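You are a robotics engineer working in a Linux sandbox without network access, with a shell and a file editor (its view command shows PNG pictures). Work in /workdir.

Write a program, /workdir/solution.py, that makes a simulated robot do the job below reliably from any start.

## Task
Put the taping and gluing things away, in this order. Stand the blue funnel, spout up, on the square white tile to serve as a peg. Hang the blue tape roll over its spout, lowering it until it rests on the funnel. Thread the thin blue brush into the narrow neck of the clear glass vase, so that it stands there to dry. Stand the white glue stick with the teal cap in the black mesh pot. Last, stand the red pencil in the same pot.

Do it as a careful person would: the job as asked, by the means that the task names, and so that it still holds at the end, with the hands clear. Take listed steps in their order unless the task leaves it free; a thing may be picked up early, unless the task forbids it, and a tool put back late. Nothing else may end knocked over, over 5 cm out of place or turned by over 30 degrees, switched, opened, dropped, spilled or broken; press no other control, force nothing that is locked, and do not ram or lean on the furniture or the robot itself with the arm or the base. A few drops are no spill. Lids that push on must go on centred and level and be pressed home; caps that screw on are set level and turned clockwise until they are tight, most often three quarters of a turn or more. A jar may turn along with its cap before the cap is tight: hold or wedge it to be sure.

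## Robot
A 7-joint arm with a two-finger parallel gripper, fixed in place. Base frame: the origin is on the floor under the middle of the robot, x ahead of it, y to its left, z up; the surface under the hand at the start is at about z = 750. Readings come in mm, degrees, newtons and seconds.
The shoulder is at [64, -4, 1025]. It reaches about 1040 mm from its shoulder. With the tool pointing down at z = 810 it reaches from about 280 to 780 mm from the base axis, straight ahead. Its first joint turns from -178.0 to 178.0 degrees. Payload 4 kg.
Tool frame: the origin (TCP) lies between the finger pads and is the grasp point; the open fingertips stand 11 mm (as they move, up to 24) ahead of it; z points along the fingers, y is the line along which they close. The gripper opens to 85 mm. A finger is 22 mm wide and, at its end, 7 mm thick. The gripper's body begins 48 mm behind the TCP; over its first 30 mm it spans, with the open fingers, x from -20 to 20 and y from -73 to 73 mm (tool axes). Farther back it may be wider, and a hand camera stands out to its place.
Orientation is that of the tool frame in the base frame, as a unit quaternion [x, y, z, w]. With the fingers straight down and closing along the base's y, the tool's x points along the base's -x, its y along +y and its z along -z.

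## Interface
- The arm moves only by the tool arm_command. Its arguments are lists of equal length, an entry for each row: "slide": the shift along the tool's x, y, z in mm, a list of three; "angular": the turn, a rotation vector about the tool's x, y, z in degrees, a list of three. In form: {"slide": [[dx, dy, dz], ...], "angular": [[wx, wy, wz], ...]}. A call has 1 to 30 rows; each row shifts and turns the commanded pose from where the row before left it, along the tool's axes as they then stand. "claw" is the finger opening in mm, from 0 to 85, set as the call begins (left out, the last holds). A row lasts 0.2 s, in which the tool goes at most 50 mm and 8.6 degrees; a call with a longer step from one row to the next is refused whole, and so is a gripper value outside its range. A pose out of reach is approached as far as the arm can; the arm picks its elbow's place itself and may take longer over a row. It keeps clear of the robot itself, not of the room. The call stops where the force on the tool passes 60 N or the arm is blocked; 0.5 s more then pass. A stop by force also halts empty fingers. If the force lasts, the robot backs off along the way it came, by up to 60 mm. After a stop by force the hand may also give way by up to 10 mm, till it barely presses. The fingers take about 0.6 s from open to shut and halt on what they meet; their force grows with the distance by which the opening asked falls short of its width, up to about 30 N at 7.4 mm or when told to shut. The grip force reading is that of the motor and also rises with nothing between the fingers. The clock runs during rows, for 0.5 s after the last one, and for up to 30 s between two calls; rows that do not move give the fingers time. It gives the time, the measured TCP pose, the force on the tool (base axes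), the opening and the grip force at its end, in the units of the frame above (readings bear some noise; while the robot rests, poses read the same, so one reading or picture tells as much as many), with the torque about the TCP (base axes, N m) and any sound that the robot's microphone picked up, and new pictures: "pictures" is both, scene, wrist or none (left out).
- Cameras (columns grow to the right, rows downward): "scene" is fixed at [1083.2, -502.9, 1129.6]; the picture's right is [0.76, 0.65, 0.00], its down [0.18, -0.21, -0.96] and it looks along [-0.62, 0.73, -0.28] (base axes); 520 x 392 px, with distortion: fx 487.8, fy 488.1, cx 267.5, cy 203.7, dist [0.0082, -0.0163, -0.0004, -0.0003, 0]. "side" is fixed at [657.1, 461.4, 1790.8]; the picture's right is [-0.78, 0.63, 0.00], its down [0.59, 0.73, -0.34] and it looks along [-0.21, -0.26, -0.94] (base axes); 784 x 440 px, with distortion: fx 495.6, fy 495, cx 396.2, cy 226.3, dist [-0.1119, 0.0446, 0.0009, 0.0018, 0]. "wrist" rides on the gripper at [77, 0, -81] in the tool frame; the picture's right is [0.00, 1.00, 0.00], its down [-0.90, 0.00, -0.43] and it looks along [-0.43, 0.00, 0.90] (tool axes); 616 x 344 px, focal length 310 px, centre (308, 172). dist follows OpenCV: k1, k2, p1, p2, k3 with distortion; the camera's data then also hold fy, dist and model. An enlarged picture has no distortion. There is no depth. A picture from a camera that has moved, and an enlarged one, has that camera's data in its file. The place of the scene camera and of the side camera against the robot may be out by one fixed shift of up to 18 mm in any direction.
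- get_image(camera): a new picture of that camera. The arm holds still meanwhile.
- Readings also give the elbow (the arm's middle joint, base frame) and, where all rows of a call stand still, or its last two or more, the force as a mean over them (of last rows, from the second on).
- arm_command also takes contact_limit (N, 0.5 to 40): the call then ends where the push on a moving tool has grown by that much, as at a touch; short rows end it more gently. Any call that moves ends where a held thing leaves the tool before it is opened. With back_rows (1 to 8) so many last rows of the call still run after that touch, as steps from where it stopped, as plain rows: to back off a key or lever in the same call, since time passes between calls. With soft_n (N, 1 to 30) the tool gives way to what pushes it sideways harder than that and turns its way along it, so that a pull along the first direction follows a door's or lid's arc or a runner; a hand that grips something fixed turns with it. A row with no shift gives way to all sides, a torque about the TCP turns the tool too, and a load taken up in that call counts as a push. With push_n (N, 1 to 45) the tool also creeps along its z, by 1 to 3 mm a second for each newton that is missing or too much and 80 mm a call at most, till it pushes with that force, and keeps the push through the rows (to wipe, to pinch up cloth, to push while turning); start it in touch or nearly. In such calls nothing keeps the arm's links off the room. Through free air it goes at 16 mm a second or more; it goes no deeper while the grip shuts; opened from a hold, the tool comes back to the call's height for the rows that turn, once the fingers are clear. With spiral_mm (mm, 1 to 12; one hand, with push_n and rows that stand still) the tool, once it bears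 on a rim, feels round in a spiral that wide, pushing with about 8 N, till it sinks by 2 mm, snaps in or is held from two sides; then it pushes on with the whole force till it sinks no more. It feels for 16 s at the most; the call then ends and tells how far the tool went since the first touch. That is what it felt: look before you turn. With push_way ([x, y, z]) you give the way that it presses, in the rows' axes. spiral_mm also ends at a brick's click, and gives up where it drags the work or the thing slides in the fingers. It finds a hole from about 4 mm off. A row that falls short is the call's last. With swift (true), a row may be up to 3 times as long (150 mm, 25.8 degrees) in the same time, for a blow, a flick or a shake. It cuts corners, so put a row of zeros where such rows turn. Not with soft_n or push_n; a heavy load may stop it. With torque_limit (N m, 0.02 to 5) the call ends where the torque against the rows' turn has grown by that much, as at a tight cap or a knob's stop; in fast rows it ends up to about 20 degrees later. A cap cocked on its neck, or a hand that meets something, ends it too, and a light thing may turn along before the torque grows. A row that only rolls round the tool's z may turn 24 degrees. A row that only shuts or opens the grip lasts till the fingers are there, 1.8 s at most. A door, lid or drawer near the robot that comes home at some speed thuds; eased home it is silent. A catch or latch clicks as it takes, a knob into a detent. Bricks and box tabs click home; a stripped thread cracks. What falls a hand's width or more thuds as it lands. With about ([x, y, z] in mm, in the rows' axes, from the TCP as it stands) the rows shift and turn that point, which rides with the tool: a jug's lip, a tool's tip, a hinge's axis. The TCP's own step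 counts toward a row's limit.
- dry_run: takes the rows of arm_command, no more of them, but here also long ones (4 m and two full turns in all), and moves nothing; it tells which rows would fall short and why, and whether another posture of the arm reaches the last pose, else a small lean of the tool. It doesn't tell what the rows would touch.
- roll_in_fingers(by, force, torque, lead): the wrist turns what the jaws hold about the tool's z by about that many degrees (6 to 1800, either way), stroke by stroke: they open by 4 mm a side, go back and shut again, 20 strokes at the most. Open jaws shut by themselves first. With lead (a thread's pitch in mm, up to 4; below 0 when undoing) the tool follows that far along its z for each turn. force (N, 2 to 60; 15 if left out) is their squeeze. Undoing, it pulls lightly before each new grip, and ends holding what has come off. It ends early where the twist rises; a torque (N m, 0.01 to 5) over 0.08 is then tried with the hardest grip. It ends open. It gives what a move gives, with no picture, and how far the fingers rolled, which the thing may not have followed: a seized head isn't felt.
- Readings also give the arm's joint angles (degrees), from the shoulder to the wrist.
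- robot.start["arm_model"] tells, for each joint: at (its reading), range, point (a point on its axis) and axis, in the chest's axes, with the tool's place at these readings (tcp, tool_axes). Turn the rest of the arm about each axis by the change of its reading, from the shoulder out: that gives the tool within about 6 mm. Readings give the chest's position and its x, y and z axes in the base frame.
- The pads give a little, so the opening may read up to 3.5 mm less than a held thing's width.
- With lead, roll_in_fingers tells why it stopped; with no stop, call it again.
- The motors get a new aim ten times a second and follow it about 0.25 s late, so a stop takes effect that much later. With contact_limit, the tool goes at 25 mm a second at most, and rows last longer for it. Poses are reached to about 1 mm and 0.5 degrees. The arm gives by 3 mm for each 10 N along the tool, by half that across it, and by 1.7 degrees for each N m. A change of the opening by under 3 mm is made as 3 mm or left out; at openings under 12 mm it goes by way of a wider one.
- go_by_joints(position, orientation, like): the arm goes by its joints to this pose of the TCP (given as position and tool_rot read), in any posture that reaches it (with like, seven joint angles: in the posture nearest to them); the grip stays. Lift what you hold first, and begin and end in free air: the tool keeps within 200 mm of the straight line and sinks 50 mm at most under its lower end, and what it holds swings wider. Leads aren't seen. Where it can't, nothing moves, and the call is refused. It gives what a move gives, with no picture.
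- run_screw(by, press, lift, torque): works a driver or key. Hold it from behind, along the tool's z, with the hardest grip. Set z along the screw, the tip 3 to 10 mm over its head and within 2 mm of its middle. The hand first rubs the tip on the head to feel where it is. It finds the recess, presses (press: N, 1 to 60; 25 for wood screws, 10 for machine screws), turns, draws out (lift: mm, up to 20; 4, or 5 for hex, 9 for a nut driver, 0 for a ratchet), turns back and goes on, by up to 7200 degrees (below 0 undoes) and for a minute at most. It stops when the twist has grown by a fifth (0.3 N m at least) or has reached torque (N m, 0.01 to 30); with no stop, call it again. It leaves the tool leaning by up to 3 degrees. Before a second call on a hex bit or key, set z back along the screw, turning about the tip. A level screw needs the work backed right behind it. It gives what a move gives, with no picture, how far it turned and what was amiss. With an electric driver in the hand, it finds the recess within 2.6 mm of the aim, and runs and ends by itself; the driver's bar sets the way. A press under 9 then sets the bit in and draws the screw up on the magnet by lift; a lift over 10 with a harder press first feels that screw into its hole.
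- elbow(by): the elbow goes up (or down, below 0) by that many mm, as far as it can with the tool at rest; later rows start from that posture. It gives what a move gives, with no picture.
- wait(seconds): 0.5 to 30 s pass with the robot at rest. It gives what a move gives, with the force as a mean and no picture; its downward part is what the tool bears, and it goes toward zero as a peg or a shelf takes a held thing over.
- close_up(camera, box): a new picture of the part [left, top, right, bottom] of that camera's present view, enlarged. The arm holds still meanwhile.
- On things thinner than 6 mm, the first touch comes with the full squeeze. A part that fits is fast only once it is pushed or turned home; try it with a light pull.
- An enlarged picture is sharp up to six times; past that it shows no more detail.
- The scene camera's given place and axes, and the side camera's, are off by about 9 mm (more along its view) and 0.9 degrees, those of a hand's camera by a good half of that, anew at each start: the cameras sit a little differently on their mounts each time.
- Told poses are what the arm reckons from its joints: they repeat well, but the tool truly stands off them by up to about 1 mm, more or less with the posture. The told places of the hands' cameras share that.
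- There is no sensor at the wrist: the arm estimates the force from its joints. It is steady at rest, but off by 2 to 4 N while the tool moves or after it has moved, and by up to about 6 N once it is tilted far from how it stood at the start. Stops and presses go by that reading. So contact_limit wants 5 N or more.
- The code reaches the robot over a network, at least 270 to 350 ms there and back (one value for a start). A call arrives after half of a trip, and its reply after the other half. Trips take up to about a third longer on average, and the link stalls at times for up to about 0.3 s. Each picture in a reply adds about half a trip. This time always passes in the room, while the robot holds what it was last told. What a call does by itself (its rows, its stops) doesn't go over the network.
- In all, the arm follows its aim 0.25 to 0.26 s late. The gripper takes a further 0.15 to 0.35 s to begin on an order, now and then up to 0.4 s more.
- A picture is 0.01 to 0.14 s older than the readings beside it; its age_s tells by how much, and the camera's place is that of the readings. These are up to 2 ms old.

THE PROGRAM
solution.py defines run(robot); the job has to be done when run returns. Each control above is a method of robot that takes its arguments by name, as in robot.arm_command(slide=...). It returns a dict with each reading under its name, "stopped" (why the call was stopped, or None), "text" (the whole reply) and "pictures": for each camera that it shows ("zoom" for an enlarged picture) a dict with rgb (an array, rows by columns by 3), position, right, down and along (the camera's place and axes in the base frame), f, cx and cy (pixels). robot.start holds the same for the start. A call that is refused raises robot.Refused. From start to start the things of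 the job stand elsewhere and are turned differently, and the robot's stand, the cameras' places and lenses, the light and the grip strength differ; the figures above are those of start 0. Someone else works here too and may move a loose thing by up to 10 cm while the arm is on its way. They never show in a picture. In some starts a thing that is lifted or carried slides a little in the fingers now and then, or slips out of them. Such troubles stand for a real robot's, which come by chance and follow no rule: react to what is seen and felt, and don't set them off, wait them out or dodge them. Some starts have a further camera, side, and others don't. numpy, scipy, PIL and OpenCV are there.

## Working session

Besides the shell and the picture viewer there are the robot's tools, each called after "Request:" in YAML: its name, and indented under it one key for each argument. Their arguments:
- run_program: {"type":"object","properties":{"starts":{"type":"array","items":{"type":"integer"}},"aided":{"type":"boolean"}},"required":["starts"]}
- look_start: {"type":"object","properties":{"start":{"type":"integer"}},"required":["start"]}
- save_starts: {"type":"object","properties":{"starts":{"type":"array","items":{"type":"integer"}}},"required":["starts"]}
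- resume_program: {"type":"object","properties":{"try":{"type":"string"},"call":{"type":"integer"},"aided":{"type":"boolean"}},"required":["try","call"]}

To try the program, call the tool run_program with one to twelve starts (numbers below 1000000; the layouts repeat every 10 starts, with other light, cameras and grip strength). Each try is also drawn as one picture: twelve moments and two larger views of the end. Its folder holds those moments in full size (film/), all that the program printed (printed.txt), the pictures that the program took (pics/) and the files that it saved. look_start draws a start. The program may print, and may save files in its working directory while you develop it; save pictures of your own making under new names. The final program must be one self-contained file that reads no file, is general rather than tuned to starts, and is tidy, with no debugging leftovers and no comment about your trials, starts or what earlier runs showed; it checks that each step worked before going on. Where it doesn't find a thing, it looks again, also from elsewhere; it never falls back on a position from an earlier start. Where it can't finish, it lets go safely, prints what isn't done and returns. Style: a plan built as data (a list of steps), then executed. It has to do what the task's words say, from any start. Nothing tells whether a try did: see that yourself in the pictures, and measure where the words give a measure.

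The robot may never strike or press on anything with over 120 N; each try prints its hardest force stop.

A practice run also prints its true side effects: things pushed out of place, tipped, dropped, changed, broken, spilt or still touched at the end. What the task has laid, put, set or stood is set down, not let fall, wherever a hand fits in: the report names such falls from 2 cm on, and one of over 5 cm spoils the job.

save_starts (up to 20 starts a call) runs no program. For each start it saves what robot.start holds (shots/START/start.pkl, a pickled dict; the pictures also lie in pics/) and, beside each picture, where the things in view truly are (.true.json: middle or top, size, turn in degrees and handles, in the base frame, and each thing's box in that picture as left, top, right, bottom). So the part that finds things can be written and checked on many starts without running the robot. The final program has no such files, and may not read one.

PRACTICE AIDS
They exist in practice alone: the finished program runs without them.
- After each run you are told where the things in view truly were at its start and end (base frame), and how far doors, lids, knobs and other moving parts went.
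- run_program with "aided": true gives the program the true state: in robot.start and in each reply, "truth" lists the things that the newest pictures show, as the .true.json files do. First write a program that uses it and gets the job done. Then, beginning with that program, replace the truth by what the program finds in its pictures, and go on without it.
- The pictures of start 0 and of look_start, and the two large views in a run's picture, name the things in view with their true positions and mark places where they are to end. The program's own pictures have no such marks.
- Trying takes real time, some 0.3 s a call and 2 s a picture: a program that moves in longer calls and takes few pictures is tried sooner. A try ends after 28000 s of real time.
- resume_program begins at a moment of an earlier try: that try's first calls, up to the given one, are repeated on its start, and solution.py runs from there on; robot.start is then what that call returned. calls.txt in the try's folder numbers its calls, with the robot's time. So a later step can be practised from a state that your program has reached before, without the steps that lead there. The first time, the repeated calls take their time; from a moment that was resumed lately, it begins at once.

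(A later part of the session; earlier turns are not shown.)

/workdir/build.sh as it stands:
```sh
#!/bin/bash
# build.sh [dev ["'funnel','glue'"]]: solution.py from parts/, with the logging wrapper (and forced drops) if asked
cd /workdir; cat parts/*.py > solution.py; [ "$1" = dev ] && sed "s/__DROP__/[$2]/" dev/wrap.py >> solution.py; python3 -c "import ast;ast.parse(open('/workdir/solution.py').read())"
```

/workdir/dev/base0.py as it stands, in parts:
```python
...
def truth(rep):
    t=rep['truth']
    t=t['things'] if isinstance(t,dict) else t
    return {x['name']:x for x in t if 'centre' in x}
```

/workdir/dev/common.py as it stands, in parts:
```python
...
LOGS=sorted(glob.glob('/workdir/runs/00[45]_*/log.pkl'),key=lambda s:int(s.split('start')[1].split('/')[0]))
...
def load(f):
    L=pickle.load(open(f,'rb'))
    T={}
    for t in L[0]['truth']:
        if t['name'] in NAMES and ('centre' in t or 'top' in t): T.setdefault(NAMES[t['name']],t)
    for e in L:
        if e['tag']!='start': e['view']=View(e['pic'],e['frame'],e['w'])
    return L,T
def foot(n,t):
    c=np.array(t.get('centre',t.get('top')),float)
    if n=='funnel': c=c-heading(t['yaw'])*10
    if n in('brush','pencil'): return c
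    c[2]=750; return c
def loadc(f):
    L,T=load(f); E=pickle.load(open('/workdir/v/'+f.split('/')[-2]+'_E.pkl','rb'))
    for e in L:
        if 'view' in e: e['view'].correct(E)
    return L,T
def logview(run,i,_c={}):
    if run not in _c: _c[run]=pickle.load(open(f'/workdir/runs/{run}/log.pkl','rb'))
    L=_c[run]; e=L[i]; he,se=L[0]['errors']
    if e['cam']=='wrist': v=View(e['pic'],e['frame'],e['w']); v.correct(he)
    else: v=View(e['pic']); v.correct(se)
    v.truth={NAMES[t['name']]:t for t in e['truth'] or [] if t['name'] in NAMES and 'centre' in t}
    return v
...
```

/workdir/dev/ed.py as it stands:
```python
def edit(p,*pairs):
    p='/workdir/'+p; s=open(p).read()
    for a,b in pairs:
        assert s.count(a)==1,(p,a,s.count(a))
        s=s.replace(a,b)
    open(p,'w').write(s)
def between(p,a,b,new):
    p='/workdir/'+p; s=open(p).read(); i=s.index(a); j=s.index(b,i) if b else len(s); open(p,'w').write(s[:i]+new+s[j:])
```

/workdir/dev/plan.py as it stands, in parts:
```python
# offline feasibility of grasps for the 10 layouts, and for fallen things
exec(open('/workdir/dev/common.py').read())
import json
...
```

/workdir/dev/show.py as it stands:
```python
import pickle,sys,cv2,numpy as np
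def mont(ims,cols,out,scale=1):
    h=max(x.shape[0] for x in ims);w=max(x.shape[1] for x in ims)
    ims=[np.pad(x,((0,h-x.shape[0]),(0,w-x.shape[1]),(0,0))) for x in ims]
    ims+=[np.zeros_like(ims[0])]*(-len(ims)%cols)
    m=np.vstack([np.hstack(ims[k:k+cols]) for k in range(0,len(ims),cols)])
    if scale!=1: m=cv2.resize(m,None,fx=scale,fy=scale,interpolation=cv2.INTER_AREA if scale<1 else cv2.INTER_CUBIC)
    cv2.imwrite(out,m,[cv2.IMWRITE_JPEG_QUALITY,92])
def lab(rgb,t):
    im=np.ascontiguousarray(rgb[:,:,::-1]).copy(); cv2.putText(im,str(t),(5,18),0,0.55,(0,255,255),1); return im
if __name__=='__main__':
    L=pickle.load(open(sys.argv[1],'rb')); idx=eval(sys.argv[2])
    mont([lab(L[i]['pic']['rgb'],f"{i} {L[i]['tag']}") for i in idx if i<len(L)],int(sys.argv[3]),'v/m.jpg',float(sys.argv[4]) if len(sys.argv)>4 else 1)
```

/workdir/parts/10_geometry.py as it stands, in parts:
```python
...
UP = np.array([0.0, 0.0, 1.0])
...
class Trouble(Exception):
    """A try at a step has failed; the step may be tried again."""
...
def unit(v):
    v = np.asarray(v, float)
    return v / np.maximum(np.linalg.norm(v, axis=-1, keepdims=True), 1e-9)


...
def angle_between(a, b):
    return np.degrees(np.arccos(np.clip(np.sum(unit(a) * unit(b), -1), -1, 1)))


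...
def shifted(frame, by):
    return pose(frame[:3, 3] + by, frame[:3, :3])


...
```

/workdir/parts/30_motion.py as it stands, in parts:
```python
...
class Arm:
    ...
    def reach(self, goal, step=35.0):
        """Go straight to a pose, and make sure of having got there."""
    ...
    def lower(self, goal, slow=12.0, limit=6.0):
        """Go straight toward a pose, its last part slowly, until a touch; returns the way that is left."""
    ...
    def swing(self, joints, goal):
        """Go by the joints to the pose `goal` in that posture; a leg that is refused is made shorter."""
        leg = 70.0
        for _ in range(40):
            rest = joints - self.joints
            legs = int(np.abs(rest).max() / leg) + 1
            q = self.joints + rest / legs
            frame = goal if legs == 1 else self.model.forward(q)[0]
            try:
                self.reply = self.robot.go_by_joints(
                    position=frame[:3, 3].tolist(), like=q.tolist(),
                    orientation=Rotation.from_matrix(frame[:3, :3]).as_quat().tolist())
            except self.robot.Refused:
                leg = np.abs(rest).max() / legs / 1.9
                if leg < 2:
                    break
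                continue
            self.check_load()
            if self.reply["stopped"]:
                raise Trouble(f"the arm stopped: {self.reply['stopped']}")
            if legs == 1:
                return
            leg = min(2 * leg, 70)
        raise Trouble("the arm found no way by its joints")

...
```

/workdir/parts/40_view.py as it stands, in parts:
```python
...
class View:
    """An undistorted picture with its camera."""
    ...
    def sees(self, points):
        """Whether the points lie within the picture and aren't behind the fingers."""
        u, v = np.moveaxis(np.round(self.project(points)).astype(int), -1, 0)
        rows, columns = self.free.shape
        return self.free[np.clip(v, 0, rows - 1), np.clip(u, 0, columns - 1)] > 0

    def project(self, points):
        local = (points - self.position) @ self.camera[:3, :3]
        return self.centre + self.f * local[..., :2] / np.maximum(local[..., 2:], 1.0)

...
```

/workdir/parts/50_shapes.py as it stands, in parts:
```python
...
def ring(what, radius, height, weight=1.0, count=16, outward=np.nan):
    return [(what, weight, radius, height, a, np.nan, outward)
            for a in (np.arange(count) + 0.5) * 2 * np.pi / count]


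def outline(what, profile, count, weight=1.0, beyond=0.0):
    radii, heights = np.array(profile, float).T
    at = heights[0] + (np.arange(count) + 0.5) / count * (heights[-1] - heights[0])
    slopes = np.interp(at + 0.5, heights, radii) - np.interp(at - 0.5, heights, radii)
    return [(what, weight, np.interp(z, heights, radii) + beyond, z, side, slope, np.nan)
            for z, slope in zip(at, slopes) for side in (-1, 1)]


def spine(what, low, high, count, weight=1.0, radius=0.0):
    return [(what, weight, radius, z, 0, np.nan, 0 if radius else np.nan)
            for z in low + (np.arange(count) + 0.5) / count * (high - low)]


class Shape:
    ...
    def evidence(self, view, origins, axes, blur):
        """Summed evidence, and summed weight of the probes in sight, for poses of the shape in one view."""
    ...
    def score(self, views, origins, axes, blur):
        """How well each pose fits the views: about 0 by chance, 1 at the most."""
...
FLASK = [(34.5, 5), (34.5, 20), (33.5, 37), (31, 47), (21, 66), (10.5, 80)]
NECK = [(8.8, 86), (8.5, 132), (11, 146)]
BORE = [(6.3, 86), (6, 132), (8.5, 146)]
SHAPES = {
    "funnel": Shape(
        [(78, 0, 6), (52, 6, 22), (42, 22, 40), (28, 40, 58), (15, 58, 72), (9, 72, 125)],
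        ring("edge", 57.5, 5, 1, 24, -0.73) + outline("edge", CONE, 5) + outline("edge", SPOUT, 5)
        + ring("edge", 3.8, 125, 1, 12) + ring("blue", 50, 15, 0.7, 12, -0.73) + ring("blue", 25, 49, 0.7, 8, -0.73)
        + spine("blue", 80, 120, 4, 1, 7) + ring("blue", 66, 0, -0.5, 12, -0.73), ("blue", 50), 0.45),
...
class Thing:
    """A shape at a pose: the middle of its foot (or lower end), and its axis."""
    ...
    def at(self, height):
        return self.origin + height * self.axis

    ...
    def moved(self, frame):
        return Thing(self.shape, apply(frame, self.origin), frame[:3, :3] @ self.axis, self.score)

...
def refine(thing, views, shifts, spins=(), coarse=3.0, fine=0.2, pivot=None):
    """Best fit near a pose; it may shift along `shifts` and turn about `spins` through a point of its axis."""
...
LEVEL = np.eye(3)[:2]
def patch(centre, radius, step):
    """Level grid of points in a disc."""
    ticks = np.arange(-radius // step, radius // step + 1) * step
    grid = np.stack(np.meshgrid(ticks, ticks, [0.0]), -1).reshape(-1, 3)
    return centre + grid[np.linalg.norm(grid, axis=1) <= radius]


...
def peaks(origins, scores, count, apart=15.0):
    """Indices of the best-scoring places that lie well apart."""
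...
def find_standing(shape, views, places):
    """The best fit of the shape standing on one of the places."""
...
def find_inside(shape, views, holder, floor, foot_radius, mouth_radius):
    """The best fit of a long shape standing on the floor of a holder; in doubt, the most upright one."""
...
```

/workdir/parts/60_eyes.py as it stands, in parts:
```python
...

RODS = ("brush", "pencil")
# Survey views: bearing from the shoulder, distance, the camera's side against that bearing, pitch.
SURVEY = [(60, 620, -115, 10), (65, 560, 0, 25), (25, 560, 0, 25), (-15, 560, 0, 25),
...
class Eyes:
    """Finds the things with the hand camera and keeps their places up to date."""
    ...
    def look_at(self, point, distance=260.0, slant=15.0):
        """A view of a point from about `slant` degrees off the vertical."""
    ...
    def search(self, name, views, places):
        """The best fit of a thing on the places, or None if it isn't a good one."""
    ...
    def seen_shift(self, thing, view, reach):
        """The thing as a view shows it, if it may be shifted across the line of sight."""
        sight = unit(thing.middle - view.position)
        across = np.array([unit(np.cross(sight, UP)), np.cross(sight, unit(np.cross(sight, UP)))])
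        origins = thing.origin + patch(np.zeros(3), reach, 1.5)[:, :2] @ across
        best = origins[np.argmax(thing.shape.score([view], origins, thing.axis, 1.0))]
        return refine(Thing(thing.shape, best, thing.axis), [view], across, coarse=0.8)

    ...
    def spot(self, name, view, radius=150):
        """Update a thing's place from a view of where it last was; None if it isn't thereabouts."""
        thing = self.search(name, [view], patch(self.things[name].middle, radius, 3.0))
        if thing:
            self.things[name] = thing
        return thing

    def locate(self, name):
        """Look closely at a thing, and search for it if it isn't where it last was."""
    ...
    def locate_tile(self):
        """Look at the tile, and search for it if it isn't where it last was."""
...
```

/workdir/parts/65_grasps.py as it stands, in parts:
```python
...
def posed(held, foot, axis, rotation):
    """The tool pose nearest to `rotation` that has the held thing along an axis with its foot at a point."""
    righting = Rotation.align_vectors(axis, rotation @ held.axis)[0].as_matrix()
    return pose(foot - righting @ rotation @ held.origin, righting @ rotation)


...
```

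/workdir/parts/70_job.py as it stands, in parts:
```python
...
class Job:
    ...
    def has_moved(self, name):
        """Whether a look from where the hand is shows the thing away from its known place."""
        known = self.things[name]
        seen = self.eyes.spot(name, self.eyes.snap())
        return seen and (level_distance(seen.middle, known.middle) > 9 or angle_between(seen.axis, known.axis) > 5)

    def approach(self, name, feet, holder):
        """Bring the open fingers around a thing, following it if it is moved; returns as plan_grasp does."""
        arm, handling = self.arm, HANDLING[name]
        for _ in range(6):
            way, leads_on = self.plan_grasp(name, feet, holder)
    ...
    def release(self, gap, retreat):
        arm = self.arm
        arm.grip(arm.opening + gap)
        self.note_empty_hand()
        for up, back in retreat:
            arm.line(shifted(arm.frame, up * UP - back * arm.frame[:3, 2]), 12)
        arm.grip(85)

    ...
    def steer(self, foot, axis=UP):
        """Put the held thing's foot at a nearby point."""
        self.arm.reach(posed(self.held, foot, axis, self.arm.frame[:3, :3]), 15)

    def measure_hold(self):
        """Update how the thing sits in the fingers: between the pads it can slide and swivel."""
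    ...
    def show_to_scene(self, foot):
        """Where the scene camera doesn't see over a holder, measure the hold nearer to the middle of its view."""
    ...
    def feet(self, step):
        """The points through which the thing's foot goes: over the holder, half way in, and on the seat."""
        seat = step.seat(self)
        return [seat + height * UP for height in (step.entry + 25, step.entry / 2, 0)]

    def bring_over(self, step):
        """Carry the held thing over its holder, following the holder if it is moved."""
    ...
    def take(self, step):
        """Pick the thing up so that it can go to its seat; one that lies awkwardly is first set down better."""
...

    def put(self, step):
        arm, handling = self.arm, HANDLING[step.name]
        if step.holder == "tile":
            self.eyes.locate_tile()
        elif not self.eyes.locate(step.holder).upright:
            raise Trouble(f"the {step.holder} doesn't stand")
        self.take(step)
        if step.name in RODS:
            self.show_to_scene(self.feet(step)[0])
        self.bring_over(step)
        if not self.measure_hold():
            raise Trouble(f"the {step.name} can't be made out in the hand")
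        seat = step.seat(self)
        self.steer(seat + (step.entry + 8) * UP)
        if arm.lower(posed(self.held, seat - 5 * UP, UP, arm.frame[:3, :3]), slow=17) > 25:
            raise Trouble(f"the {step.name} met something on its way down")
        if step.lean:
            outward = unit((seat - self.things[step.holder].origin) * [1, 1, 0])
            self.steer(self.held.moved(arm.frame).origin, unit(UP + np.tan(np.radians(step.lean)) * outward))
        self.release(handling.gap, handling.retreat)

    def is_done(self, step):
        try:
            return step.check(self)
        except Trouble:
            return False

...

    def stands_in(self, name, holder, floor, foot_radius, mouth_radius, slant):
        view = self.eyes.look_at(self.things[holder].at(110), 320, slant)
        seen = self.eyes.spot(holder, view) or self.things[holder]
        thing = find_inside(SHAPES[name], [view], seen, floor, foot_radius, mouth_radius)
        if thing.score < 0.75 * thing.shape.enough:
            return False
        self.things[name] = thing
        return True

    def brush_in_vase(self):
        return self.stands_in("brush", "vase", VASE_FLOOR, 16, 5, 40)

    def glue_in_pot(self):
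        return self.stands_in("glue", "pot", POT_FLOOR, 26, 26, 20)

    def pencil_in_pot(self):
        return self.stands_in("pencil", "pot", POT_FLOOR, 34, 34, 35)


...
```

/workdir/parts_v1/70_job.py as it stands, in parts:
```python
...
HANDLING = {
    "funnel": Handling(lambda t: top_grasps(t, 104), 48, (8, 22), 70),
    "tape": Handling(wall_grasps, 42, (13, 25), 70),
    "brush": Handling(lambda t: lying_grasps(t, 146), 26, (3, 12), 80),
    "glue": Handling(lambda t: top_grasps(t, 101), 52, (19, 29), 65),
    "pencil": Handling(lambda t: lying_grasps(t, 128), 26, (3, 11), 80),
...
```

View /workdir/v/m.jpg

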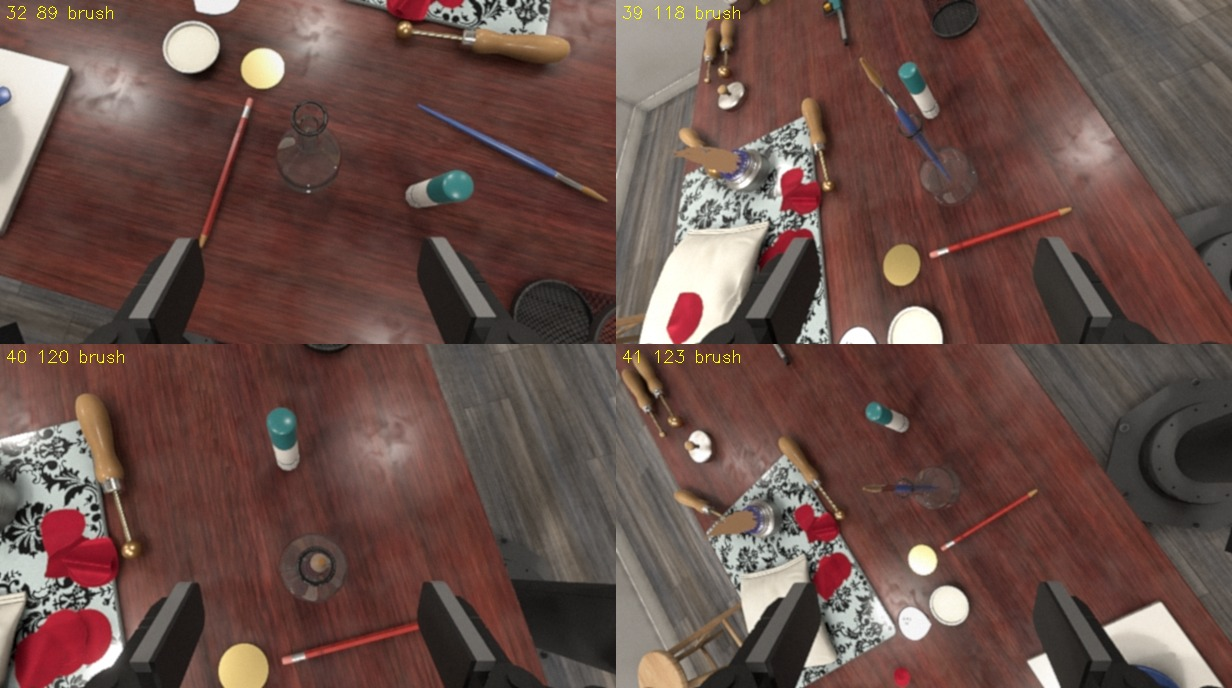

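```bash
cd /workdir && cat dev/common.py; ls runs; du -sh runs
```

```text
import pickle,glob,time,sys,os
sys.path.insert(0,'/workdir/dev')
exec(''.join(open(f).read() for f in sorted(glob.glob('/workdir/parts/*.py'))))
from show import mont,lab
np.set_printoptions(precision=2,suppress=True,linewidth=170)
LOGS=sorted(glob.glob('/workdir/runs/00[45]_*/log.pkl'),key=lambda s:int(s.split('start')[1].split('/')[0]))
NAMES={'funnel':'funnel','masking tape':'tape','bud vase':'vase','glue stick':'glue','pencil':'pencil','glue brush':'brush','pen pot':'pot','ceramic tile':'tile'}
def load(f):
    L=pickle.load(open(f,'rb'))
    T={}
    for t in L[0]['truth']:
        if t['name'] in NAMES and ('centre' in t or 'top' in t): T.setdefault(NAMES[t['name']],t)
    for e in L:
        if e['tag']!='start': e['view']=View(e['pic'],e['frame'],e['w'])
    return L,T
def foot(n,t):
    c=np.array(t.get('centre',t.get('top')),float)
    if n=='funnel': c=c-heading(t['yaw'])*10
    if n in('brush','pencil'): return c
    c[2]=750; return c
def loadc(f):
    L,T=load(f); E=pickle.load(open('/workdir/v/'+f.split('/')[-2]+'_E.pkl','rb'))
    for e in L:
        if 'view' in e: e['view'].correct(E)
    return L,T
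def logview(run,i,_c={}):
    if run not in _c: _c[run]=pickle.load(open(f'/workdir/runs/{run}/log.pkl','rb'))
    L=_c[run]; e=L[i]; he,se=L[0]['errors']
    if e['cam']=='wrist': v=View(e['pic'],e['frame'],e['w']); v.correct(he)
    else: v=View(e['pic']); v.correct(se)
    v.truth={NAMES[t['name']]:t for t in e['truth'] or [] if t['name'] in NAMES and 'centre' in t}
    return v
def overlay(v,t,size=70,z=3):
    im=cv2.resize(np.ascontiguousarray(v.rgb[:,:,::-1]),None,fx=z,fy=z,interpolation=cv2.INTER_CUBIC)
    front=v.position-t.origin; rise=front@t.axis; front=front-rise*t.axis; apart=np.linalg.norm(front); front/=apart; flank=np.cross(t.axis,front)
    for what,(w,r,h,a,sl,out) in t.shape.groups.items():
        rim=np.isnan(sl); lean=np.nan_to_num(sl); c=np.where(rim,np.cos(a),(r+lean*(rise-h))/apart); s=np.where(rim,np.sin(a),a*np.sqrt(np.maximum(1-c**2,0)))
        hid=(np.abs(c)>1)|((apart*c-r-out*(rise-h)<0)&((rise>0)|(h>15)))
        P=t.origin+r[:,None]*(c[:,None]*front+s[:,None]*flank)+h[:,None]*t.axis
        for p,ww,hh in zip(v.project(P),w,hid):
            if not hh: cv2.circle(im,tuple(((p+.5)*z).astype(int).tolist()),2,(0,255,255) if what=='edge' else (0,255,0) if ww>0 else (0,0,255),-1)
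    c=((v.project(t.middle)+.5)*z).astype(int); n=size*z
    im=np.pad(im,((n,n),(n,n),(0,0))); c=np.clip(c,0,np.array(im.shape[1::-1])-2*n)
    return np.ascontiguousarray(im[c[1]:c[1]+2*n,c[0]:c[0]+2*n])
002_start1
003_start2
004_start2
005_start0
005_start1
005_start10
005_start13
005_start16
005_start3
005_start4
005_start5
005_start6
005_start7
005_start8
005_start9
006_start0
007_start0
007_start1
007_start2
007_start3
007_start4
007_start5
008_start2
009_start2
010_start2
011_start0
012_start0
013_start2
013_start4
013_start5
013_start6
013_start7
013_start8
1.3G	runs
```

```bash
cd /workdir && cat > dev/vs.py <<'EOF'
# vase samples: per-probe-group evidence at the true pose and at the best false poses
exec(open('/workdir/dev/common.py').read())
out=[]
def cases():
    for f in LOGS:
        L,T=loadc(f)
        for i,e in enumerate(L):
            if 'view' in e and e['cam']=='wrist': yield f.split('/')[-2],i,e['view'],foot('vase',T['vase'])
    for f in sorted(glob.glob('runs/007*/log.pkl')+glob.glob('runs/013*/log.pkl')):
        run=f.split('/')[-2]; L=pickle.load(open(f,'rb'))
        for i,e in enumerate(L[:70]):
            if e['cam']=='wrist' and i>0:
                v=logview(run,i)
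                if 'vase' in v.truth: yield run,i,v,foot('vase',v.truth['vase'])
        logview.__defaults__[0].clear()
S=SHAPES['vase']
for run,i,v,o in cases():
    d=np.linalg.norm(v.position-(o+75*UP))
    if d>470 or not v.sees(o+np.array([[0,0,0],[0,0,150],[30,0,40],[-30,0,40],[0,30,40],[0,-30,40]])).all(): continue
    t=refine(Thing(S,o),[v],LEVEL,coarse=1.0)
    P=patch(o,150,3.0); P=P[np.linalg.norm(P-o,axis=1)>15]
    sc=S.score([v],P,UP,2.0)
    F=[refine(Thing(S,P[k]),[v],LEVEL,coarse=1.6) for k in peaks(P,sc,5)]
    F=[x for x in F if np.linalg.norm(x.origin-o)>10]
    v.maps={}
    out.append(dict(run=run,i=i,v=v,o=o,d=d,slant=float(angle_between(v.position-o-75*UP,UP)),t=(t.origin,t.score),F=[(x.origin,x.score) for x in F]))
pickle.dump([{**c,'v':c['v'].__dict__} for c in out],open('v/vase.pkl','wb'))
a=np.array([(c['d'],c['slant'],c['t'][1],max(s for _,s in c['F'])) for c in out]); print(len(a))
for nm,m in (('near',a[:,0]<330),('far',a[:,0]>=330)):
    print(nm,m.sum(),'true',np.percentile(a[m,2],[0,5,25,50,100]),'false',np.percentile(a[m,3],[0,50,75,95,100]),'wrong',(a[m,3]>a[m,2]).sum())
EOF
time python3 dev/vs.py
```

```text
118
near 26 true [0.23 0.25 0.31 0.33 0.4 ] false [0.12 0.17 0.2  0.22 0.24] wrong 0
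far 92 true [0.18 0.21 0.28 0.32 0.44] false [0.11 0.18 0.21 0.28 0.28] wrong 7
real	0m28.509s
user	0m46.556s
sys	0m2.873s
```

```bash
cd /workdir && cat > dev/vs2.py <<'EOF'
exec(open('/workdir/dev/common.py').read())
C=pickle.load(open('v/vase.pkl','rb'))
for c in C:
    v=View.__new__(View); v.__dict__=c['v']; c['v']=v
G={'lipout':ring("edge",12.2,149.5,1,20),'lipin':ring("edge",9.4,149.5,1,20),'bore140':ring("edge",6,140,1,12),'r41':ring("edge",32.3,41,1,20),'r10':ring("edge",32.5,10.5,1,16),'foot':ring("edge",34.3,2,1,20,0),
'flask':outline("edge",FLASK,7),'neck':outline("edge",NECK,6),'bore':outline("edge",BORE,6),'darklip':ring("dark",11,149,1,12),'out41':ring("edge",41,10),
'teal':ring('teal',11,149,1,12)+spine('teal',90,140,6),'white':ring('white',11,149,1,12)+spine('white',90,140,6),'whitebody':ring('white',25,30,1,12),'palebody':ring('pale',25,30,1,12),'darkbody':ring('dark',25,30,1,12),'darkout':ring('dark',17,149,1,12),
'lip16':ring('edge',16,149.5,1,20),'neckout':outline('edge',[(14,86),(14,132)],6),'r25':ring('edge',25,30,1,16),'blue':ring('blue',11,149,1,12),'red':ring('red',11,149,1,12),'tan':ring('tan',11,149,1,12),'foot31':ring("edge",34.3,2,1,20),'r20':ring("edge",34.5,20,1,20),'r66':ring("edge",21,66,1,20)}
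SG={k:Shape(SHAPES['vase'].solid,p,None,0) for k,p in G.items()}
def feat(v,os):
    os=np.array(os); out=[]
    for s in SG.values():
        t,n=s.evidence(v,os,np.broadcast_to(UP,os.shape),0.45); out.append(t/np.maximum(n,0.3*s.weight))
    return np.array(out).T
if __name__=='__main__':
  X=[];Y=[]
  for c in C:
    F=sorted(c['F'],key=lambda x:-x[1])[:2]
    f=feat(c['v'],[c['t'][0]]+[o for o,_ in F]); X+=list(f); Y+=[1]+[0]*len(F); c['v'].maps={}
  X=np.array(X);Y=np.array(Y)
  for k,n in enumerate(G): print('%-10s true'%n,np.percentile(X[Y==1,k],[5,25,50,95]),' false',np.percentile(X[Y==0,k],[5,50,75,95]))
  np.savez('v/vf.npz',X=X,Y=Y)
EOF
time python3 dev/vs2.py
```

```text
lipout     true [0.24 0.38 0.45 0.61]  false [0.   0.18 0.25 0.48]
lipin      true [0.16 0.35 0.43 0.65]  false [0.   0.2  0.37 0.72]
bore140    true [-0.04  0.1   0.2   0.4 ]  false [-0.05  0.13  0.2   0.34]
r41        true [0.16 0.26 0.33 0.53]  false [-0.09 -0.    0.05  0.18]
r10        true [0.12 0.2  0.26 0.42]  false [-0.08  0.01  0.06  0.12]
foot       true [0.09 0.22 0.33 0.53]  false [-0.1   0.02  0.07  0.19]
flask      true [0.19 0.34 0.42 0.59]  false [-0.17 -0.01  0.12  0.27]
neck       true [0.19 0.28 0.34 0.61]  false [-0.01  0.29  0.44  0.6 ]
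bore       true [0.04 0.12 0.23 0.48]  false [-0.06  0.14  0.21  0.42]
darklip    true [0.54 0.64 0.79 0.98]  false [0.   0.49 0.84 1.  ]
out41      true [-0.03  0.02  0.06  0.16]  false [-0.14  0.    0.04  0.11]
teal       true [0. 0. 0. 0.]  false [0.   0.   0.3  0.57]
white      true [0.   0.   0.   0.03]  false [0.   0.   0.06 0.18]
whitebody  true [0.   0.   0.   0.01]  false [0.   0.   0.03 0.13]
palebody   true [0.   0.01 0.04 0.38]  false [0.   0.03 0.15 0.49]
darkbody   true [0.13 0.25 0.46 0.8 ]  false [0.   0.03 0.22 0.49]
darkout    true [0.01 0.07 0.15 0.43]  false [0.   0.28 0.57 0.94]
lip16      true [-0.12 -0.08 -0.03  0.11]  false [-0.11  0.    0.05  0.16]
neckout    true [-0.24 -0.13 -0.05  0.11]  false [-0.16  0.04  0.11  0.23]
r25        true [-0.05  0.01  0.04  0.13]  false [-0.1   0.    0.04  0.15]
blue       true [0.   0.   0.   0.15]  false [0.   0.   0.   0.04]
red        true [0.   0.   0.   0.01]  false [0.   0.   0.   0.08]
tan        true [0.   0.   0.   0.03]  false [0.   0.   0.   0.01]
foot31     true [0.18 0.24 0.3  0.45]  false [-0.08  0.01  0.06  0.14]
r20        true [0.12 0.17 0.24 0.49]  false [-0.1   0.01  0.05  0.15]
r66        true [-0.15 -0.08 -0.05  0.03]  false [-0.15 -0.03  0.    0.1 ]
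real	0m11.108s
user	0m10.201s
sys	0m1.031s
```

```bash
cd /workdir && cat > dev/vs3.py <<'EOF'
__name__='x'
exec(open('/workdir/dev/vs2.py').read())
use=['lipout','lipin','r41','r10','foot','flask','neck','bore','darklip','darkout','neckout']
SG={k:SG[k] for k in use}
def shape(w):
    P=[]
    for k,x in zip(use,w):
        if abs(x)>1e-3: P+=[(p[0],x*100/len(G[k]),*p[2:]) for p in G[k]]
    return Shape(SHAPES['vase'].solid,P,None,0)
def mine(S):
    R=[];XT=[];XF=[]
    for c in C:
        v,o=c['v'],c['o']
        t=refine(Thing(S,o),[v],LEVEL,coarse=1.0)
        P=patch(o,200,3.0); P=P[np.linalg.norm(P-o,axis=1)>15]
        sc=S.score([v],P,UP,2.0)
        F=[refine(Thing(S,P[k]),[v],LEVEL,coarse=1.6) for k in peaks(P,sc,3)]
        F=[x for x in F if np.linalg.norm(x.origin-o)>10]
        f=feat(v,[t.origin]+[x.origin for x in F]); XT.append(f[0]); XF+=list(f[1:]); v.maps={}
        R.append((c['d'],t.score,max(x.score for x in F),np.linalg.norm(t.origin-o),S.score([v],o[None],UP,2.0)[0]-sc.max())); v.maps={}
    a=np.array(R)
    for nm,m in (('near',a[:,0]<330),('far',a[:,0]>=330)):
        print(' ',nm,'true',np.percentile(a[m,1],[0,5,25,50]),'false',np.percentile(a[m,2],[50,75,95,100]),'wrong',(a[m,2]>a[m,1]).sum(),'coarse wrong',(a[m,4]<0).sum(),'err',np.percentile(a[m,3],[50,95,100]))
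    return XT,XF
XT,XF=mine(SHAPES['vase'])
from scipy.optimize import minimize
for it in range(3):
    A,B=np.array(XT),np.array(XF)
    def loss(x):
        w=x[:-1]/np.maximum(x[:-1],0).sum()
        return np.logaddexp(0,-(A@w-x[-1])/.02).mean()+3*np.logaddexp(0,(B@w-x[-1])/.02).mean()+.3*(w**2).sum()+(np.maximum(x[:-1],0).sum()-1)**2
    x=minimize(loss,np.append(np.ones(len(use))/len(use),.2)).x; w=x[:-1]/np.maximum(x[:-1],0).sum()
    print(dict(zip(use,np.round(w,2).tolist())),x[-1])
    a,b=mine(shape(w)); XT=a; XF+=b
EOF
time python3 dev/vs3.py
```

```text
  near true [0.23 0.25 0.31 0.33] false [0.19 0.2  0.23 0.25] wrong 0 coarse wrong 2 err [0.71 1.25 1.6 ]
  far true [0.18 0.21 0.28 0.32] false [0.19 0.23 0.28 0.28] wrong 7 coarse wrong 9 err [0.9  1.97 2.5 ]
{'lipout': 0.15, 'lipin': 0.01, 'r41': 0.14, 'r10': 0.04, 'foot': 0.14, 'flask': 0.11, 'neck': 0.02, 'bore': 0.2, 'darklip': 0.18, 'darkout': -0.12, 'neckout': -0.12} 0.2804813871828065
  near true [0.27 0.28 0.32 0.35] false [0.17 0.19 0.21 0.26] wrong 0 coarse wrong 0 err [0.63 1.37 1.95]
  far true [0.21 0.25 0.3  0.33] false [0.2  0.22 0.25 0.26] wrong 0 coarse wrong 0 err [1.03 2.25 3.01]
{'lipout': 0.16, 'lipin': 0.0, 'r41': 0.17, 'r10': 0.05, 'foot': 0.11, 'flask': 0.09, 'neck': 0.06, 'bore': 0.21, 'darklip': 0.15, 'darkout': -0.1, 'neckout': -0.08} 0.28772967811697486
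  near true [0.26 0.27 0.3  0.32] false [0.16 0.18 0.21 0.26] wrong 0 coarse wrong 1 err [0.56 1.37 1.95]
  far true [0.21 0.24 0.28 0.32] false [0.18 0.21 0.24 0.26] wrong 1 coarse wrong 1 err [1.06 2.35 3.01]
{'lipout': 0.17, 'lipin': 0.0, 'r41': 0.16, 'r10': 0.05, 'foot': 0.1, 'flask': 0.09, 'neck': 0.06, 'bore': 0.22, 'darklip': 0.15, 'darkout': -0.09, 'neckout': -0.07} 0.28794080539845923
  near true [0.26 0.26 0.3  0.32] false [0.16 0.18 0.21 0.26] wrong 0 coarse wrong 1 err [0.56 1.45 1.95]
  far true [0.21 0.24 0.28 0.31] false [0.18 0.21 0.24 0.25] wrong 0 coarse wrong 0 err [1.05 2.39 3.01]
real	2m50.577s
user	4m25.895s
sys	0m10.523s
```

```bash
cd /workdir && sed -n '183,194p;224,229p' runs/013_start8/calls.txt | cut -c1-330; grep -c REFUSED runs/013_start*/dbg.txt
```

```text
183 380.8 s get_image
184 384.2 s arm_command
185 386.3 s go_by_joints
186 386.7 s get_image
187 391.0 s arm_command
188 393.6 s go_by_joints
189 395.2 s go_by_joints
190 396.6 s go_by_joints
191 398.1 s go_by_joints
192 399.5 s go_by_joints
193 400.9 s go_by_joints
194 402.2 s go_by_joints
224 454.5 s arm_command
225 454.8 s get_image
226 459.6 s arm_command
227 462.0 s go_by_joints
228 462.3 s get_image
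229 465.7 s arm_command
runs/013_start2/dbg.txt:0
runs/013_start4/dbg.txt:0
runs/013_start5/dbg.txt:0
runs/013_start6/dbg.txt:0
runs/013_start7/dbg.txt:0
runs/013_start8/dbg.txt:81
```

```bash
cd /workdir && cat > dev/vs4.py <<'EOF'
exec(open('/workdir/dev/common.py').read())
E=Eyes.__new__(Eyes); R=[]
for f in sorted(glob.glob('runs/007*/log.pkl')+glob.glob('runs/013*/log.pkl')):
    run=f.split('/')[-2]; L=pickle.load(open(f,'rb')); o=foot('vase',[t for t in L[0]['truth'] if t['name']=='bud vase'][0])
    for i,e in enumerate(L[:45]):
        if e['cam']=='zoom':
            v=logview(run,i)
            if np.linalg.norm(v.project(o+75*UP)/v.rgb.shape[1::-1]-.5)<.1:
                s=E.seen_shift(Thing(SHAPES['vase'],o),v,60); R.append('%.2f/%.0f'%(s.score,np.linalg.norm(s.origin-o)))
    logview.__defaults__[0].clear()
print(' '.join(R))
EOF
python3 dev/vs4.py; cat > /tmp/e.py <<'EOF'
exec(open('dev/ed.py').read())
between('parts/50_shapes.py','        ring("edge", 12.2, 149.5, 1.2, 20)','    "pot": Shape(','''        ring("edge", 12.2, 149.5, 0.75, 20) + ring("dark", 11, 149, 1.5, 12) + ring("dark", 17, 149, -1, 12)
        + ring("edge", 32.3, 41, 0.7, 20) + ring("edge", 32.5, 10.5, 0.25, 16) + ring("edge", 34.3, 2, 0.7, 20, 0)
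        + outline("edge", FLASK, 7, 0.8) + outline("edge", NECK, 6, 0.4) + outline("edge", BORE, 6, 1.6)
        + outline("edge", [(14, 86), (14, 132)], 6, -0.9), None, 0.25),
''')
EOF
cat dev/ed.py; python3 /tmp/e.py; grep -n -A8 '"vase": Shape' parts/50_shapes.py; python3 dev/vs4.py
```

```text
0.25/1 0.22/1 0.27/1 0.26/1 0.32/0 0.34/1 0.31/1 0.26/0 0.39/1 0.31/0 0.32/1 0.26/1 0.27/1 0.39/1 0.34/1 0.27/1 0.26/2 0.29/1 0.29/1 0.27/1 0.27/1
def edit(p,*pairs):
    p='/workdir/'+p; s=open(p).read()
    for a,b in pairs:
        assert s.count(a)==1,(p,a,s.count(a))
        s=s.replace(a,b)
    open(p,'w').write(s)
def between(p,a,b,new):
    p='/workdir/'+p; s=open(p).read(); i=s.index(a); j=s.index(b,i) if b else len(s); open(p,'w').write(s[:i]+new+s[j:])
100:    "vase": Shape(
101-        [(35, 0, 55), (26, 55, 80), (13, 80, 150)],
102-        ring("edge", 12.2, 149.5, 0.75, 20) + ring("dark", 11, 149, 1.5, 12) + ring("dark", 17, 149, -1, 12)
103-        + ring("edge", 32.3, 41, 0.7, 20) + ring("edge", 32.5, 10.5, 0.25, 16) + ring("edge", 34.3, 2, 0.7, 20, 0)
104-        + outline("edge", FLASK, 7, 0.8) + outline("edge", NECK, 6, 0.4) + outline("edge", BORE, 6, 1.6)
105-        + outline("edge", [(14, 86), (14, 132)], 6, -0.9), None, 0.25),
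106-    "pot": Shape(
107-        [(40, 0, 98)],
108-        ring("edge", 40, 96, 1, 24) + ring("edge", 37.5, 98, 0.7, 24) + ring("edge", 40, 7, 0.8, 20)
0.31/1 0.27/1 0.36/1 0.34/1 0.39/0 0.40/1 0.37/2 0.28/1 0.43/2 0.38/0 0.37/1 0.29/1 0.29/1 0.43/2 0.43/1 0.29/1 0.27/1 0.36/1 0.36/1 0.29/1 0.30/1
```

```bash
cd /workdir && for s in 2 4 5 6 7 8; do awk '/== /{n=$4} /measure_hold/{m=1} / lower /{if(m){sub(/.*-> /,""); printf "%s %s | ", n, $1; m=0}} END{print ""}' runs/013_start$s/dbg.txt; done; for s in 2 4 5 6 7; do grep -B1 "find_inside" runs/013_start$s/dbg.txt | grep -v "^--" | sed -E 's/.*(search [a-z]+|find_inside).* (s[0-9.]+) .*/\1 \2/' | tr '\n' ' '; echo; done; grep -h measure_hold runs/013_start[2467]/dbg.txt | cut -c1-190
```

```text
funnel 4.8 | tape 8.2 | brush 4.9 | glue 6.3 | pencil 5.2 | 
funnel 4.9 | tape 2.8 | brush 6.5 | glue 6.3 | pencil 1.6 | 
funnel 5.4 | tape 6.2 | brush 4.5 | glue 5.3 | pencil 0.8 | 
funnel 5.1 | tape 5.5 | brush 4.8 | glue 3.3 | pencil 2.9 | 
funnel 5.0 | tape 8.8 | brush 7.3 | glue 5.8 | pencil 2.5 | 
funnel 3.1 | tape 7.4 | brush 3.6 | glue 5.7 | pencil 4.5 | 
[125 249s] search vase -> None  TRUE [497.0, 321.0, 825.0] yaw -165.0 tilt 0 pic40 find_inside s0.54 search pot s0.52 find_inside s0.55 search pot s0.49 find_inside s0.58 
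[119 237s] search vase -> None  TRUE [602.0, 157.0, 825.0] yaw 179.0 tilt 0 pic40 find_inside s0.56 search pot s0.55 find_inside s0.14 search pot s0.54 find_inside s0.52 search pot s0.58 find_inside s0.12 search pot s0.54 find_inside s0.62 
[116 221s] search vase -> None  TRUE [472.0, 236.0, 825.0] yaw -41.0 tilt 0 pic39 find_inside s0.63 search pot s0.50 find_inside s0.56 search pot s0.54 find_inside s0.50 
[119 229s] search vase -> None  TRUE [557.0, 232.0, 825.0] yaw 90.0 tilt 0 pic39 find_inside s0.64 search pot s0.53 find_inside s0.61 search pot s0.57 find_inside s0.16 search pot s0.53 find_inside s0.61 
search vase s0.26 find_inside s0.55 search pot s0.53 find_inside s0.54 search pot s0.48 find_inside s0.58 
[51 113s] measure_hold  -> True held o[-22.3   0.  102.4] ax[ 20.8  -0.  -97.8] s0.57 mid[246.1 504.2 880.6] tilt 0.1 w18.1 TRUE [239.0, 498.0, 881.0] yaw -146.0 tilt 0 pic22
[82 162s] measure_hold  -> True held o[-20.7 -46.9  36.3] ax[ 64.6  -0.1 -76.3] s0.64 mid[247.1 503.8 926.2] tilt 0.0 w18.4 TRUE [248.0, 504.0, 926.0] yaw -44.0 tilt 0 pic31
[116 224s] measure_hold  -> True held o[159.2   0.    5.5] ax[-99.5  -0.    9.9] s0.67 mid[ 497.4  321.9 1036.6] tilt 0.7 w8.4 TRUE [496.0, 322.0, 1039.0] yaw -5.0 tilt 90 pic39
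[145 280s] measure_hold  -> True held o[-21.1   0.   99. ] ax[ 20.8  -0.  -97.8] s0.66 mid[737.9 -94.8 926.1] tilt 0.2 w24.3 TRUE [738.0, -96.0, 927.0] yaw 146.0 tilt 0 pic47
[178 345s] measure_hold  -> True held o[-138.4    0.    20.5] ax[100.   -0.    0.1] s0.70 mid[721.7 -76.3 970.7] tilt 0.1 w7.3 TRUE [722.0, -76.0, 970.0] yaw -164.0 tilt 90 pic55
[46 104s] measure_hold  -> True held o[ -0.1   0.  104.3] ax[   0.2   -0.  -100. ] s0.63 mid[249.  362.4 880.8] tilt 0.3 w18.0 TRUE [247.0, 352.0, 880.0] yaw -97.0 tilt 0 pic22
[77 153s] measure_hold  -> True held o[-29.2 -46.9  41.8] ax[ 70.8   0.3 -70.6] s0.48 mid[250.1 363.  916.7] tilt 4.9 w17.1 TRUE [252.0, 363.0, 922.0] yaw 60.0 tilt 7 pic31
[109 213s] measure_hold  -> True held o[-156.1   -0.    21.6] ax[100.    0.   -2.7] s0.63 mid[ 600.8  157.6 1041.1] tilt 1.5 w8.7 TRUE [600.0, 157.0, 1041.0] yaw 134.0 tilt 90 pic39
[181 344s] measure_hold  -> True held o[-41.2   0.   92.3] ax[ 40.8  -0.  -91.3] s0.65 mid[530.1 -25.  927.5] tilt 0.3 w24.9 TRUE [529.0, -25.0, 927.0] yaw -43.0 tilt 1 pic57
[247 474s] measure_hold  -> True held o[-139.     0.    12.9] ax[99.7 -0.   7.1] s0.66 mid[508.2 -32.3 970.3] tilt 2.2 w6.3 TRUE [507.0, -32.0, 973.0] yaw 125.0 tilt 90 pic73
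[43 93s] measure_hold  -> True held o[  0.3   0.  104.4] ax[  -0.3    0.  -100. ] s0.63 mid[212.9 465.6 880. ] tilt 0.3 w17.6 TRUE [222.0, 471.0, 880.0] yaw 26.0 tilt 0 pic21
[74 139s] measure_hold  -> True held o[-19.3 -47.2  39.1] ax[ 65.6   0.2 -75.5] s0.51 mid[210.9 469.1 923.8] tilt 0.8 w16.3 TRUE [213.0, 469.0, 926.0] yaw 47.0 tilt 0 pic30
[110 207s] measure_hold  -> True held o[-152.1    0.    47.1] ax[ 98.6  -0.  -16.9] s0.67 mid[ 556.   232.4 1042.7] tilt 1.4 w8.8 TRUE [556.0, 232.0, 1045.0] yaw -101.0 tilt 90 pic38
[141 261s] measure_hold  -> True held o[-42.5  -0.   95.5] ax[ 41.1   0.  -91.1] s0.53 mid[652.2 -62.8 924.2] tilt 0.8 w24.8 TRUE [651.0, -64.0, 926.0] yaw -4.0 tilt 1 pic46
[197 373s] measure_hold  -> True held o[-138.1    0.    20.4] ax[100.  -0.  -0.] s0.70 mid[626.  -61.5 970.8] tilt 0.0 w7.2 TRUE [627.0, -62.0, 972.0] yaw 80.0 tilt 90 pic61
[48 106s] measure_hold  -> True held o[  0.4   0.  103.9] ax[   0.2   -0.  -100. ] s0.60 mid[248.7 362.6 880.9] tilt 0.3 w17.6 TRUE [248.0, 352.0, 881.0] yaw -94.0 tilt 0 pic22
[80 158s] measure_hold  -> True held o[-17.3 -45.7  37.5] ax[ 63.7  -0.1 -77.1] s0.60 mid[247.6 366.  927. ] tilt 0.2 w16.4 TRUE [247.0, 365.0, 926.0] yaw -173.0 tilt 0 pic31
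[125 247s] measure_hold  -> True held o[-153.3    0.     8.2] ax[99.6  0.   9.3] s0.72 mid[ 607.2   98.5 1043.4] tilt 1.0 w8.8 TRUE [606.0, 97.0, 1042.0] yaw -59.0 tilt 89 pic42
[154 296s] measure_hold  -> True held o[-20.9   0.   99. ] ax[ 20.8  -0.  -97.8] s0.63 mid[ 656.6 -105.1  926.4] tilt 0.4 w24.8 TRUE [656.0, -105.0, 927.0] yaw -151.0 tilt 1 pic50
[187 366s] measure_hold  -> True held o[-132.     0.    66.7] ax[ 95.2   0.  -30.8] s0.62 mid[635.5 -93.8 971.3] tilt 0.3 w7.6 TRUE [635.0, -95.0, 973.0] yaw 112.0 tilt 90 pic58
```

```bash
cd /workdir && cat > /tmp/t.py <<'EOF'
exec(open('/workdir/dev/common.py').read())
S=SHAPES['vase']
for run,i in (('013_start2',40),('013_start4',40),('013_start5',39),('013_start6',39),('013_start7',43),('013_start8',39),('013_start8',40),('013_start8',41),('013_start8',64)):
    v=logview(run,i); o=foot('vase',v.truth['vase'])
    t=refine(Thing(S,o),[v],LEVEL,coarse=1.6)
    P=patch(o,150,3.0); P=P[np.linalg.norm(P-o,axis=1)>15]
    f=find_standing(S,[v],P)
    print(run,i,'%.2f %.1f  false %.2f %.0f'%(t.score,np.linalg.norm(t.origin-o),f.score,np.linalg.norm(f.origin-o)))
EOF
python3 /tmp/t.py
```

```text
013_start2 40 0.26 0.3  false 0.13 121
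013_start4 40 0.27 1.9  false 0.16 126
013_start5 39 0.36 1.0  false 0.21 17
013_start6 39 0.25 2.2  false 0.16 151
013_start7 43 0.29 1.0  false 0.15 135
013_start8 39 0.21 1.1  false 0.20 67
013_start8 40 0.35 1.8  false 0.16 140
013_start8 41 0.23 0.6  false 0.14 98
013_start8 64 0.27 1.3  false 0.22 67
```

```bash
cd /workdir && for s in 4 5 7; do grep -A5 measure_hold runs/013_start$s/dbg.txt | tail -6 | cut -c1-260 | sed 's/the force on the tool changed.*tool got//'; done
```

```text
[247 474s] measure_hold  -> True held o[-139.     0.    12.9] ax[99.7 -0.   7.1] s0.66 mid[508.2 -32.3 970.3] tilt 2.2 w6.3 TRUE [507.0, -32.0, 973.0] yaw 125.0 tilt 90 pic73
[250 485s] lower F[492.2 -11.1 885.8] z[ 64. -77.   7.] -> 1.6 force [2.0, -1.0, 4.1]
[252 488s]    SLID pencil [-48.5   0.4  17.6] -> [-48.3   3.1  17.8] arm_command w 39.9
[252 488s] grip 40.3 -> 39.9 
[255 494s] grip 85 -> 84.9 
[255 494s] put  -> None 
[167 310s] measure_hold  -> True held o[-139.3    0.    20.4] ax[100.  -0.  -0.] s0.63 mid[ 706.6 -208.2  971. ] tilt 0.0 w7.2 TRUE [707.0, -208.0, 974.0] yaw -14.0 tilt 90 pic54
[170 322s] lower F[ 696.5 -224.7  887.3] z[51. 86. -0.] -> 0.8 force [-0.3, -0.3, 1.2]
[172 324s]    SLID pencil [-48.4   0.1  20.1] -> [-47.9  -3.3  19.8] arm_command w 41.2
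[172 324s] grip 41.2 -> 41.2 
[175 330s] grip 85 -> 85.2 
[175 330s] put  -> None 
[187 366s] measure_hold  -> True held o[-132.     0.    66.7] ax[ 95.2   0.  -30.8] s0.62 mid[635.5 -93.8 971.3] tilt 0.3 w7.6 TRUE [635.0, -95.0, 973.0] yaw 112.0 tilt 90 pic58
[190 377s] lower F[ 613.9 -100.4  894.2] z[ 89.  32. -31.] -> 2.5 force [1.5, 0.4, 2.6]
[192 380s]    SLID pencil [-46.4   0.8  38.3] -> [-45.4  -3.7  36.5] arm_command w 40.8
[192 380s] grip 40.8 -> 40.8 
[195 385s] grip 85 -> 84.8 
[195 385s] put  -> None 
```

```bash
cd /workdir && cat > /tmp/e.py <<'EOF'
exec(open('dev/ed.py').read())
edit('parts/30_motion.py',("for _ in range(40):\n            rest = joints","for _ in range(100):\n            rest = joints"))
edit('parts/60_eyes.py',
('RODS = ("brush", "pencil")\n','RODS, VESSELS = ("brush", "pencil"), ("vase", "pot")\n'),
("""        thing = self.search(name, [view], patch(self.things[name].middle, radius, 3.0))
        if thing:
""","""        known = self.things[name]
        thing = self.search(name, [view], patch(known.middle, radius, 3.0))
        if name in VESSELS:
            stayed = refine(known, [view], LEVEL, coarse=1.6)
            if stayed.score > (thing.score - 0.06 if thing else 0.7 * known.shape.enough):
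                thing = stayed
        if thing:
"""))
between('parts/70_job.py','    def put(self, step):','    def is_done(','''    def insert(self, step):
        """Lower the held thing until it rests on its seat; where it meets something before, aim anew."""
        arm = self.arm
        for _ in range(3):
            self.bring_over(step)
            if not self.measure_hold():
                raise Trouble(f"the {step.name} can't be made out in the hand")
            seat = step.seat(self)
            self.steer(seat + (step.entry + 8) * UP)
            over = arm.frame
            if arm.lower(posed(self.held, seat - 9 * UP, UP, over[:3, :3]), slow=21) < 27:
                return
            arm.reach(shifted(over, 17 * UP), 12)
        raise Trouble(f"the {step.name} meets something on its way down")

    def put(self, step):
        if step.holder == "tile":
            self.eyes.locate_tile()
        elif not self.eyes.locate(step.holder).upright:
            raise Trouble(f"the {step.holder} doesn't stand")
        self.take(step)
        if step.name in RODS:
            self.show_to_scene(self.feet(step)[0])
        self.insert(step)
        if step.lean:
            foot = self.held.moved(self.arm.frame).origin
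            outward = unit((foot - self.things[step.holder].origin) * [1, 1, 0])
            self.steer(foot, unit(UP + np.tan(np.radians(step.lean)) * outward))
        self.release(HANDLING[step.name].gap, HANDLING[step.name].retreat)

''')
between('parts/70_job.py','    def stands_in(','    def brush_in_vase(','''    def stands_in(self, name, holder, floor, foot_radius, mouth_radius, slants):
        for slant in slants:
            view = self.eyes.look_at(self.things[holder].at(110), 320, slant)
            seen = self.eyes.spot(holder, view)
            thing = seen and find_inside(SHAPES[name], [view], seen, floor, foot_radius, mouth_radius)
            if thing and thing.score > 0.75 * thing.shape.enough:
                self.things[name] = thing
                return True
        return False

''')
edit('parts/70_job.py',("16, 5, 40)","16, 5, (40, 22))"),("26, 26, 20)","26, 26, (20, 5))"),("34, 34, 35)","34, 34, (35, 15))"))
EOF
python3 /tmp/e.py && ./build.sh dev "'funnel','tape','brush','glue','pencil'"
```

```text
(no output)
```

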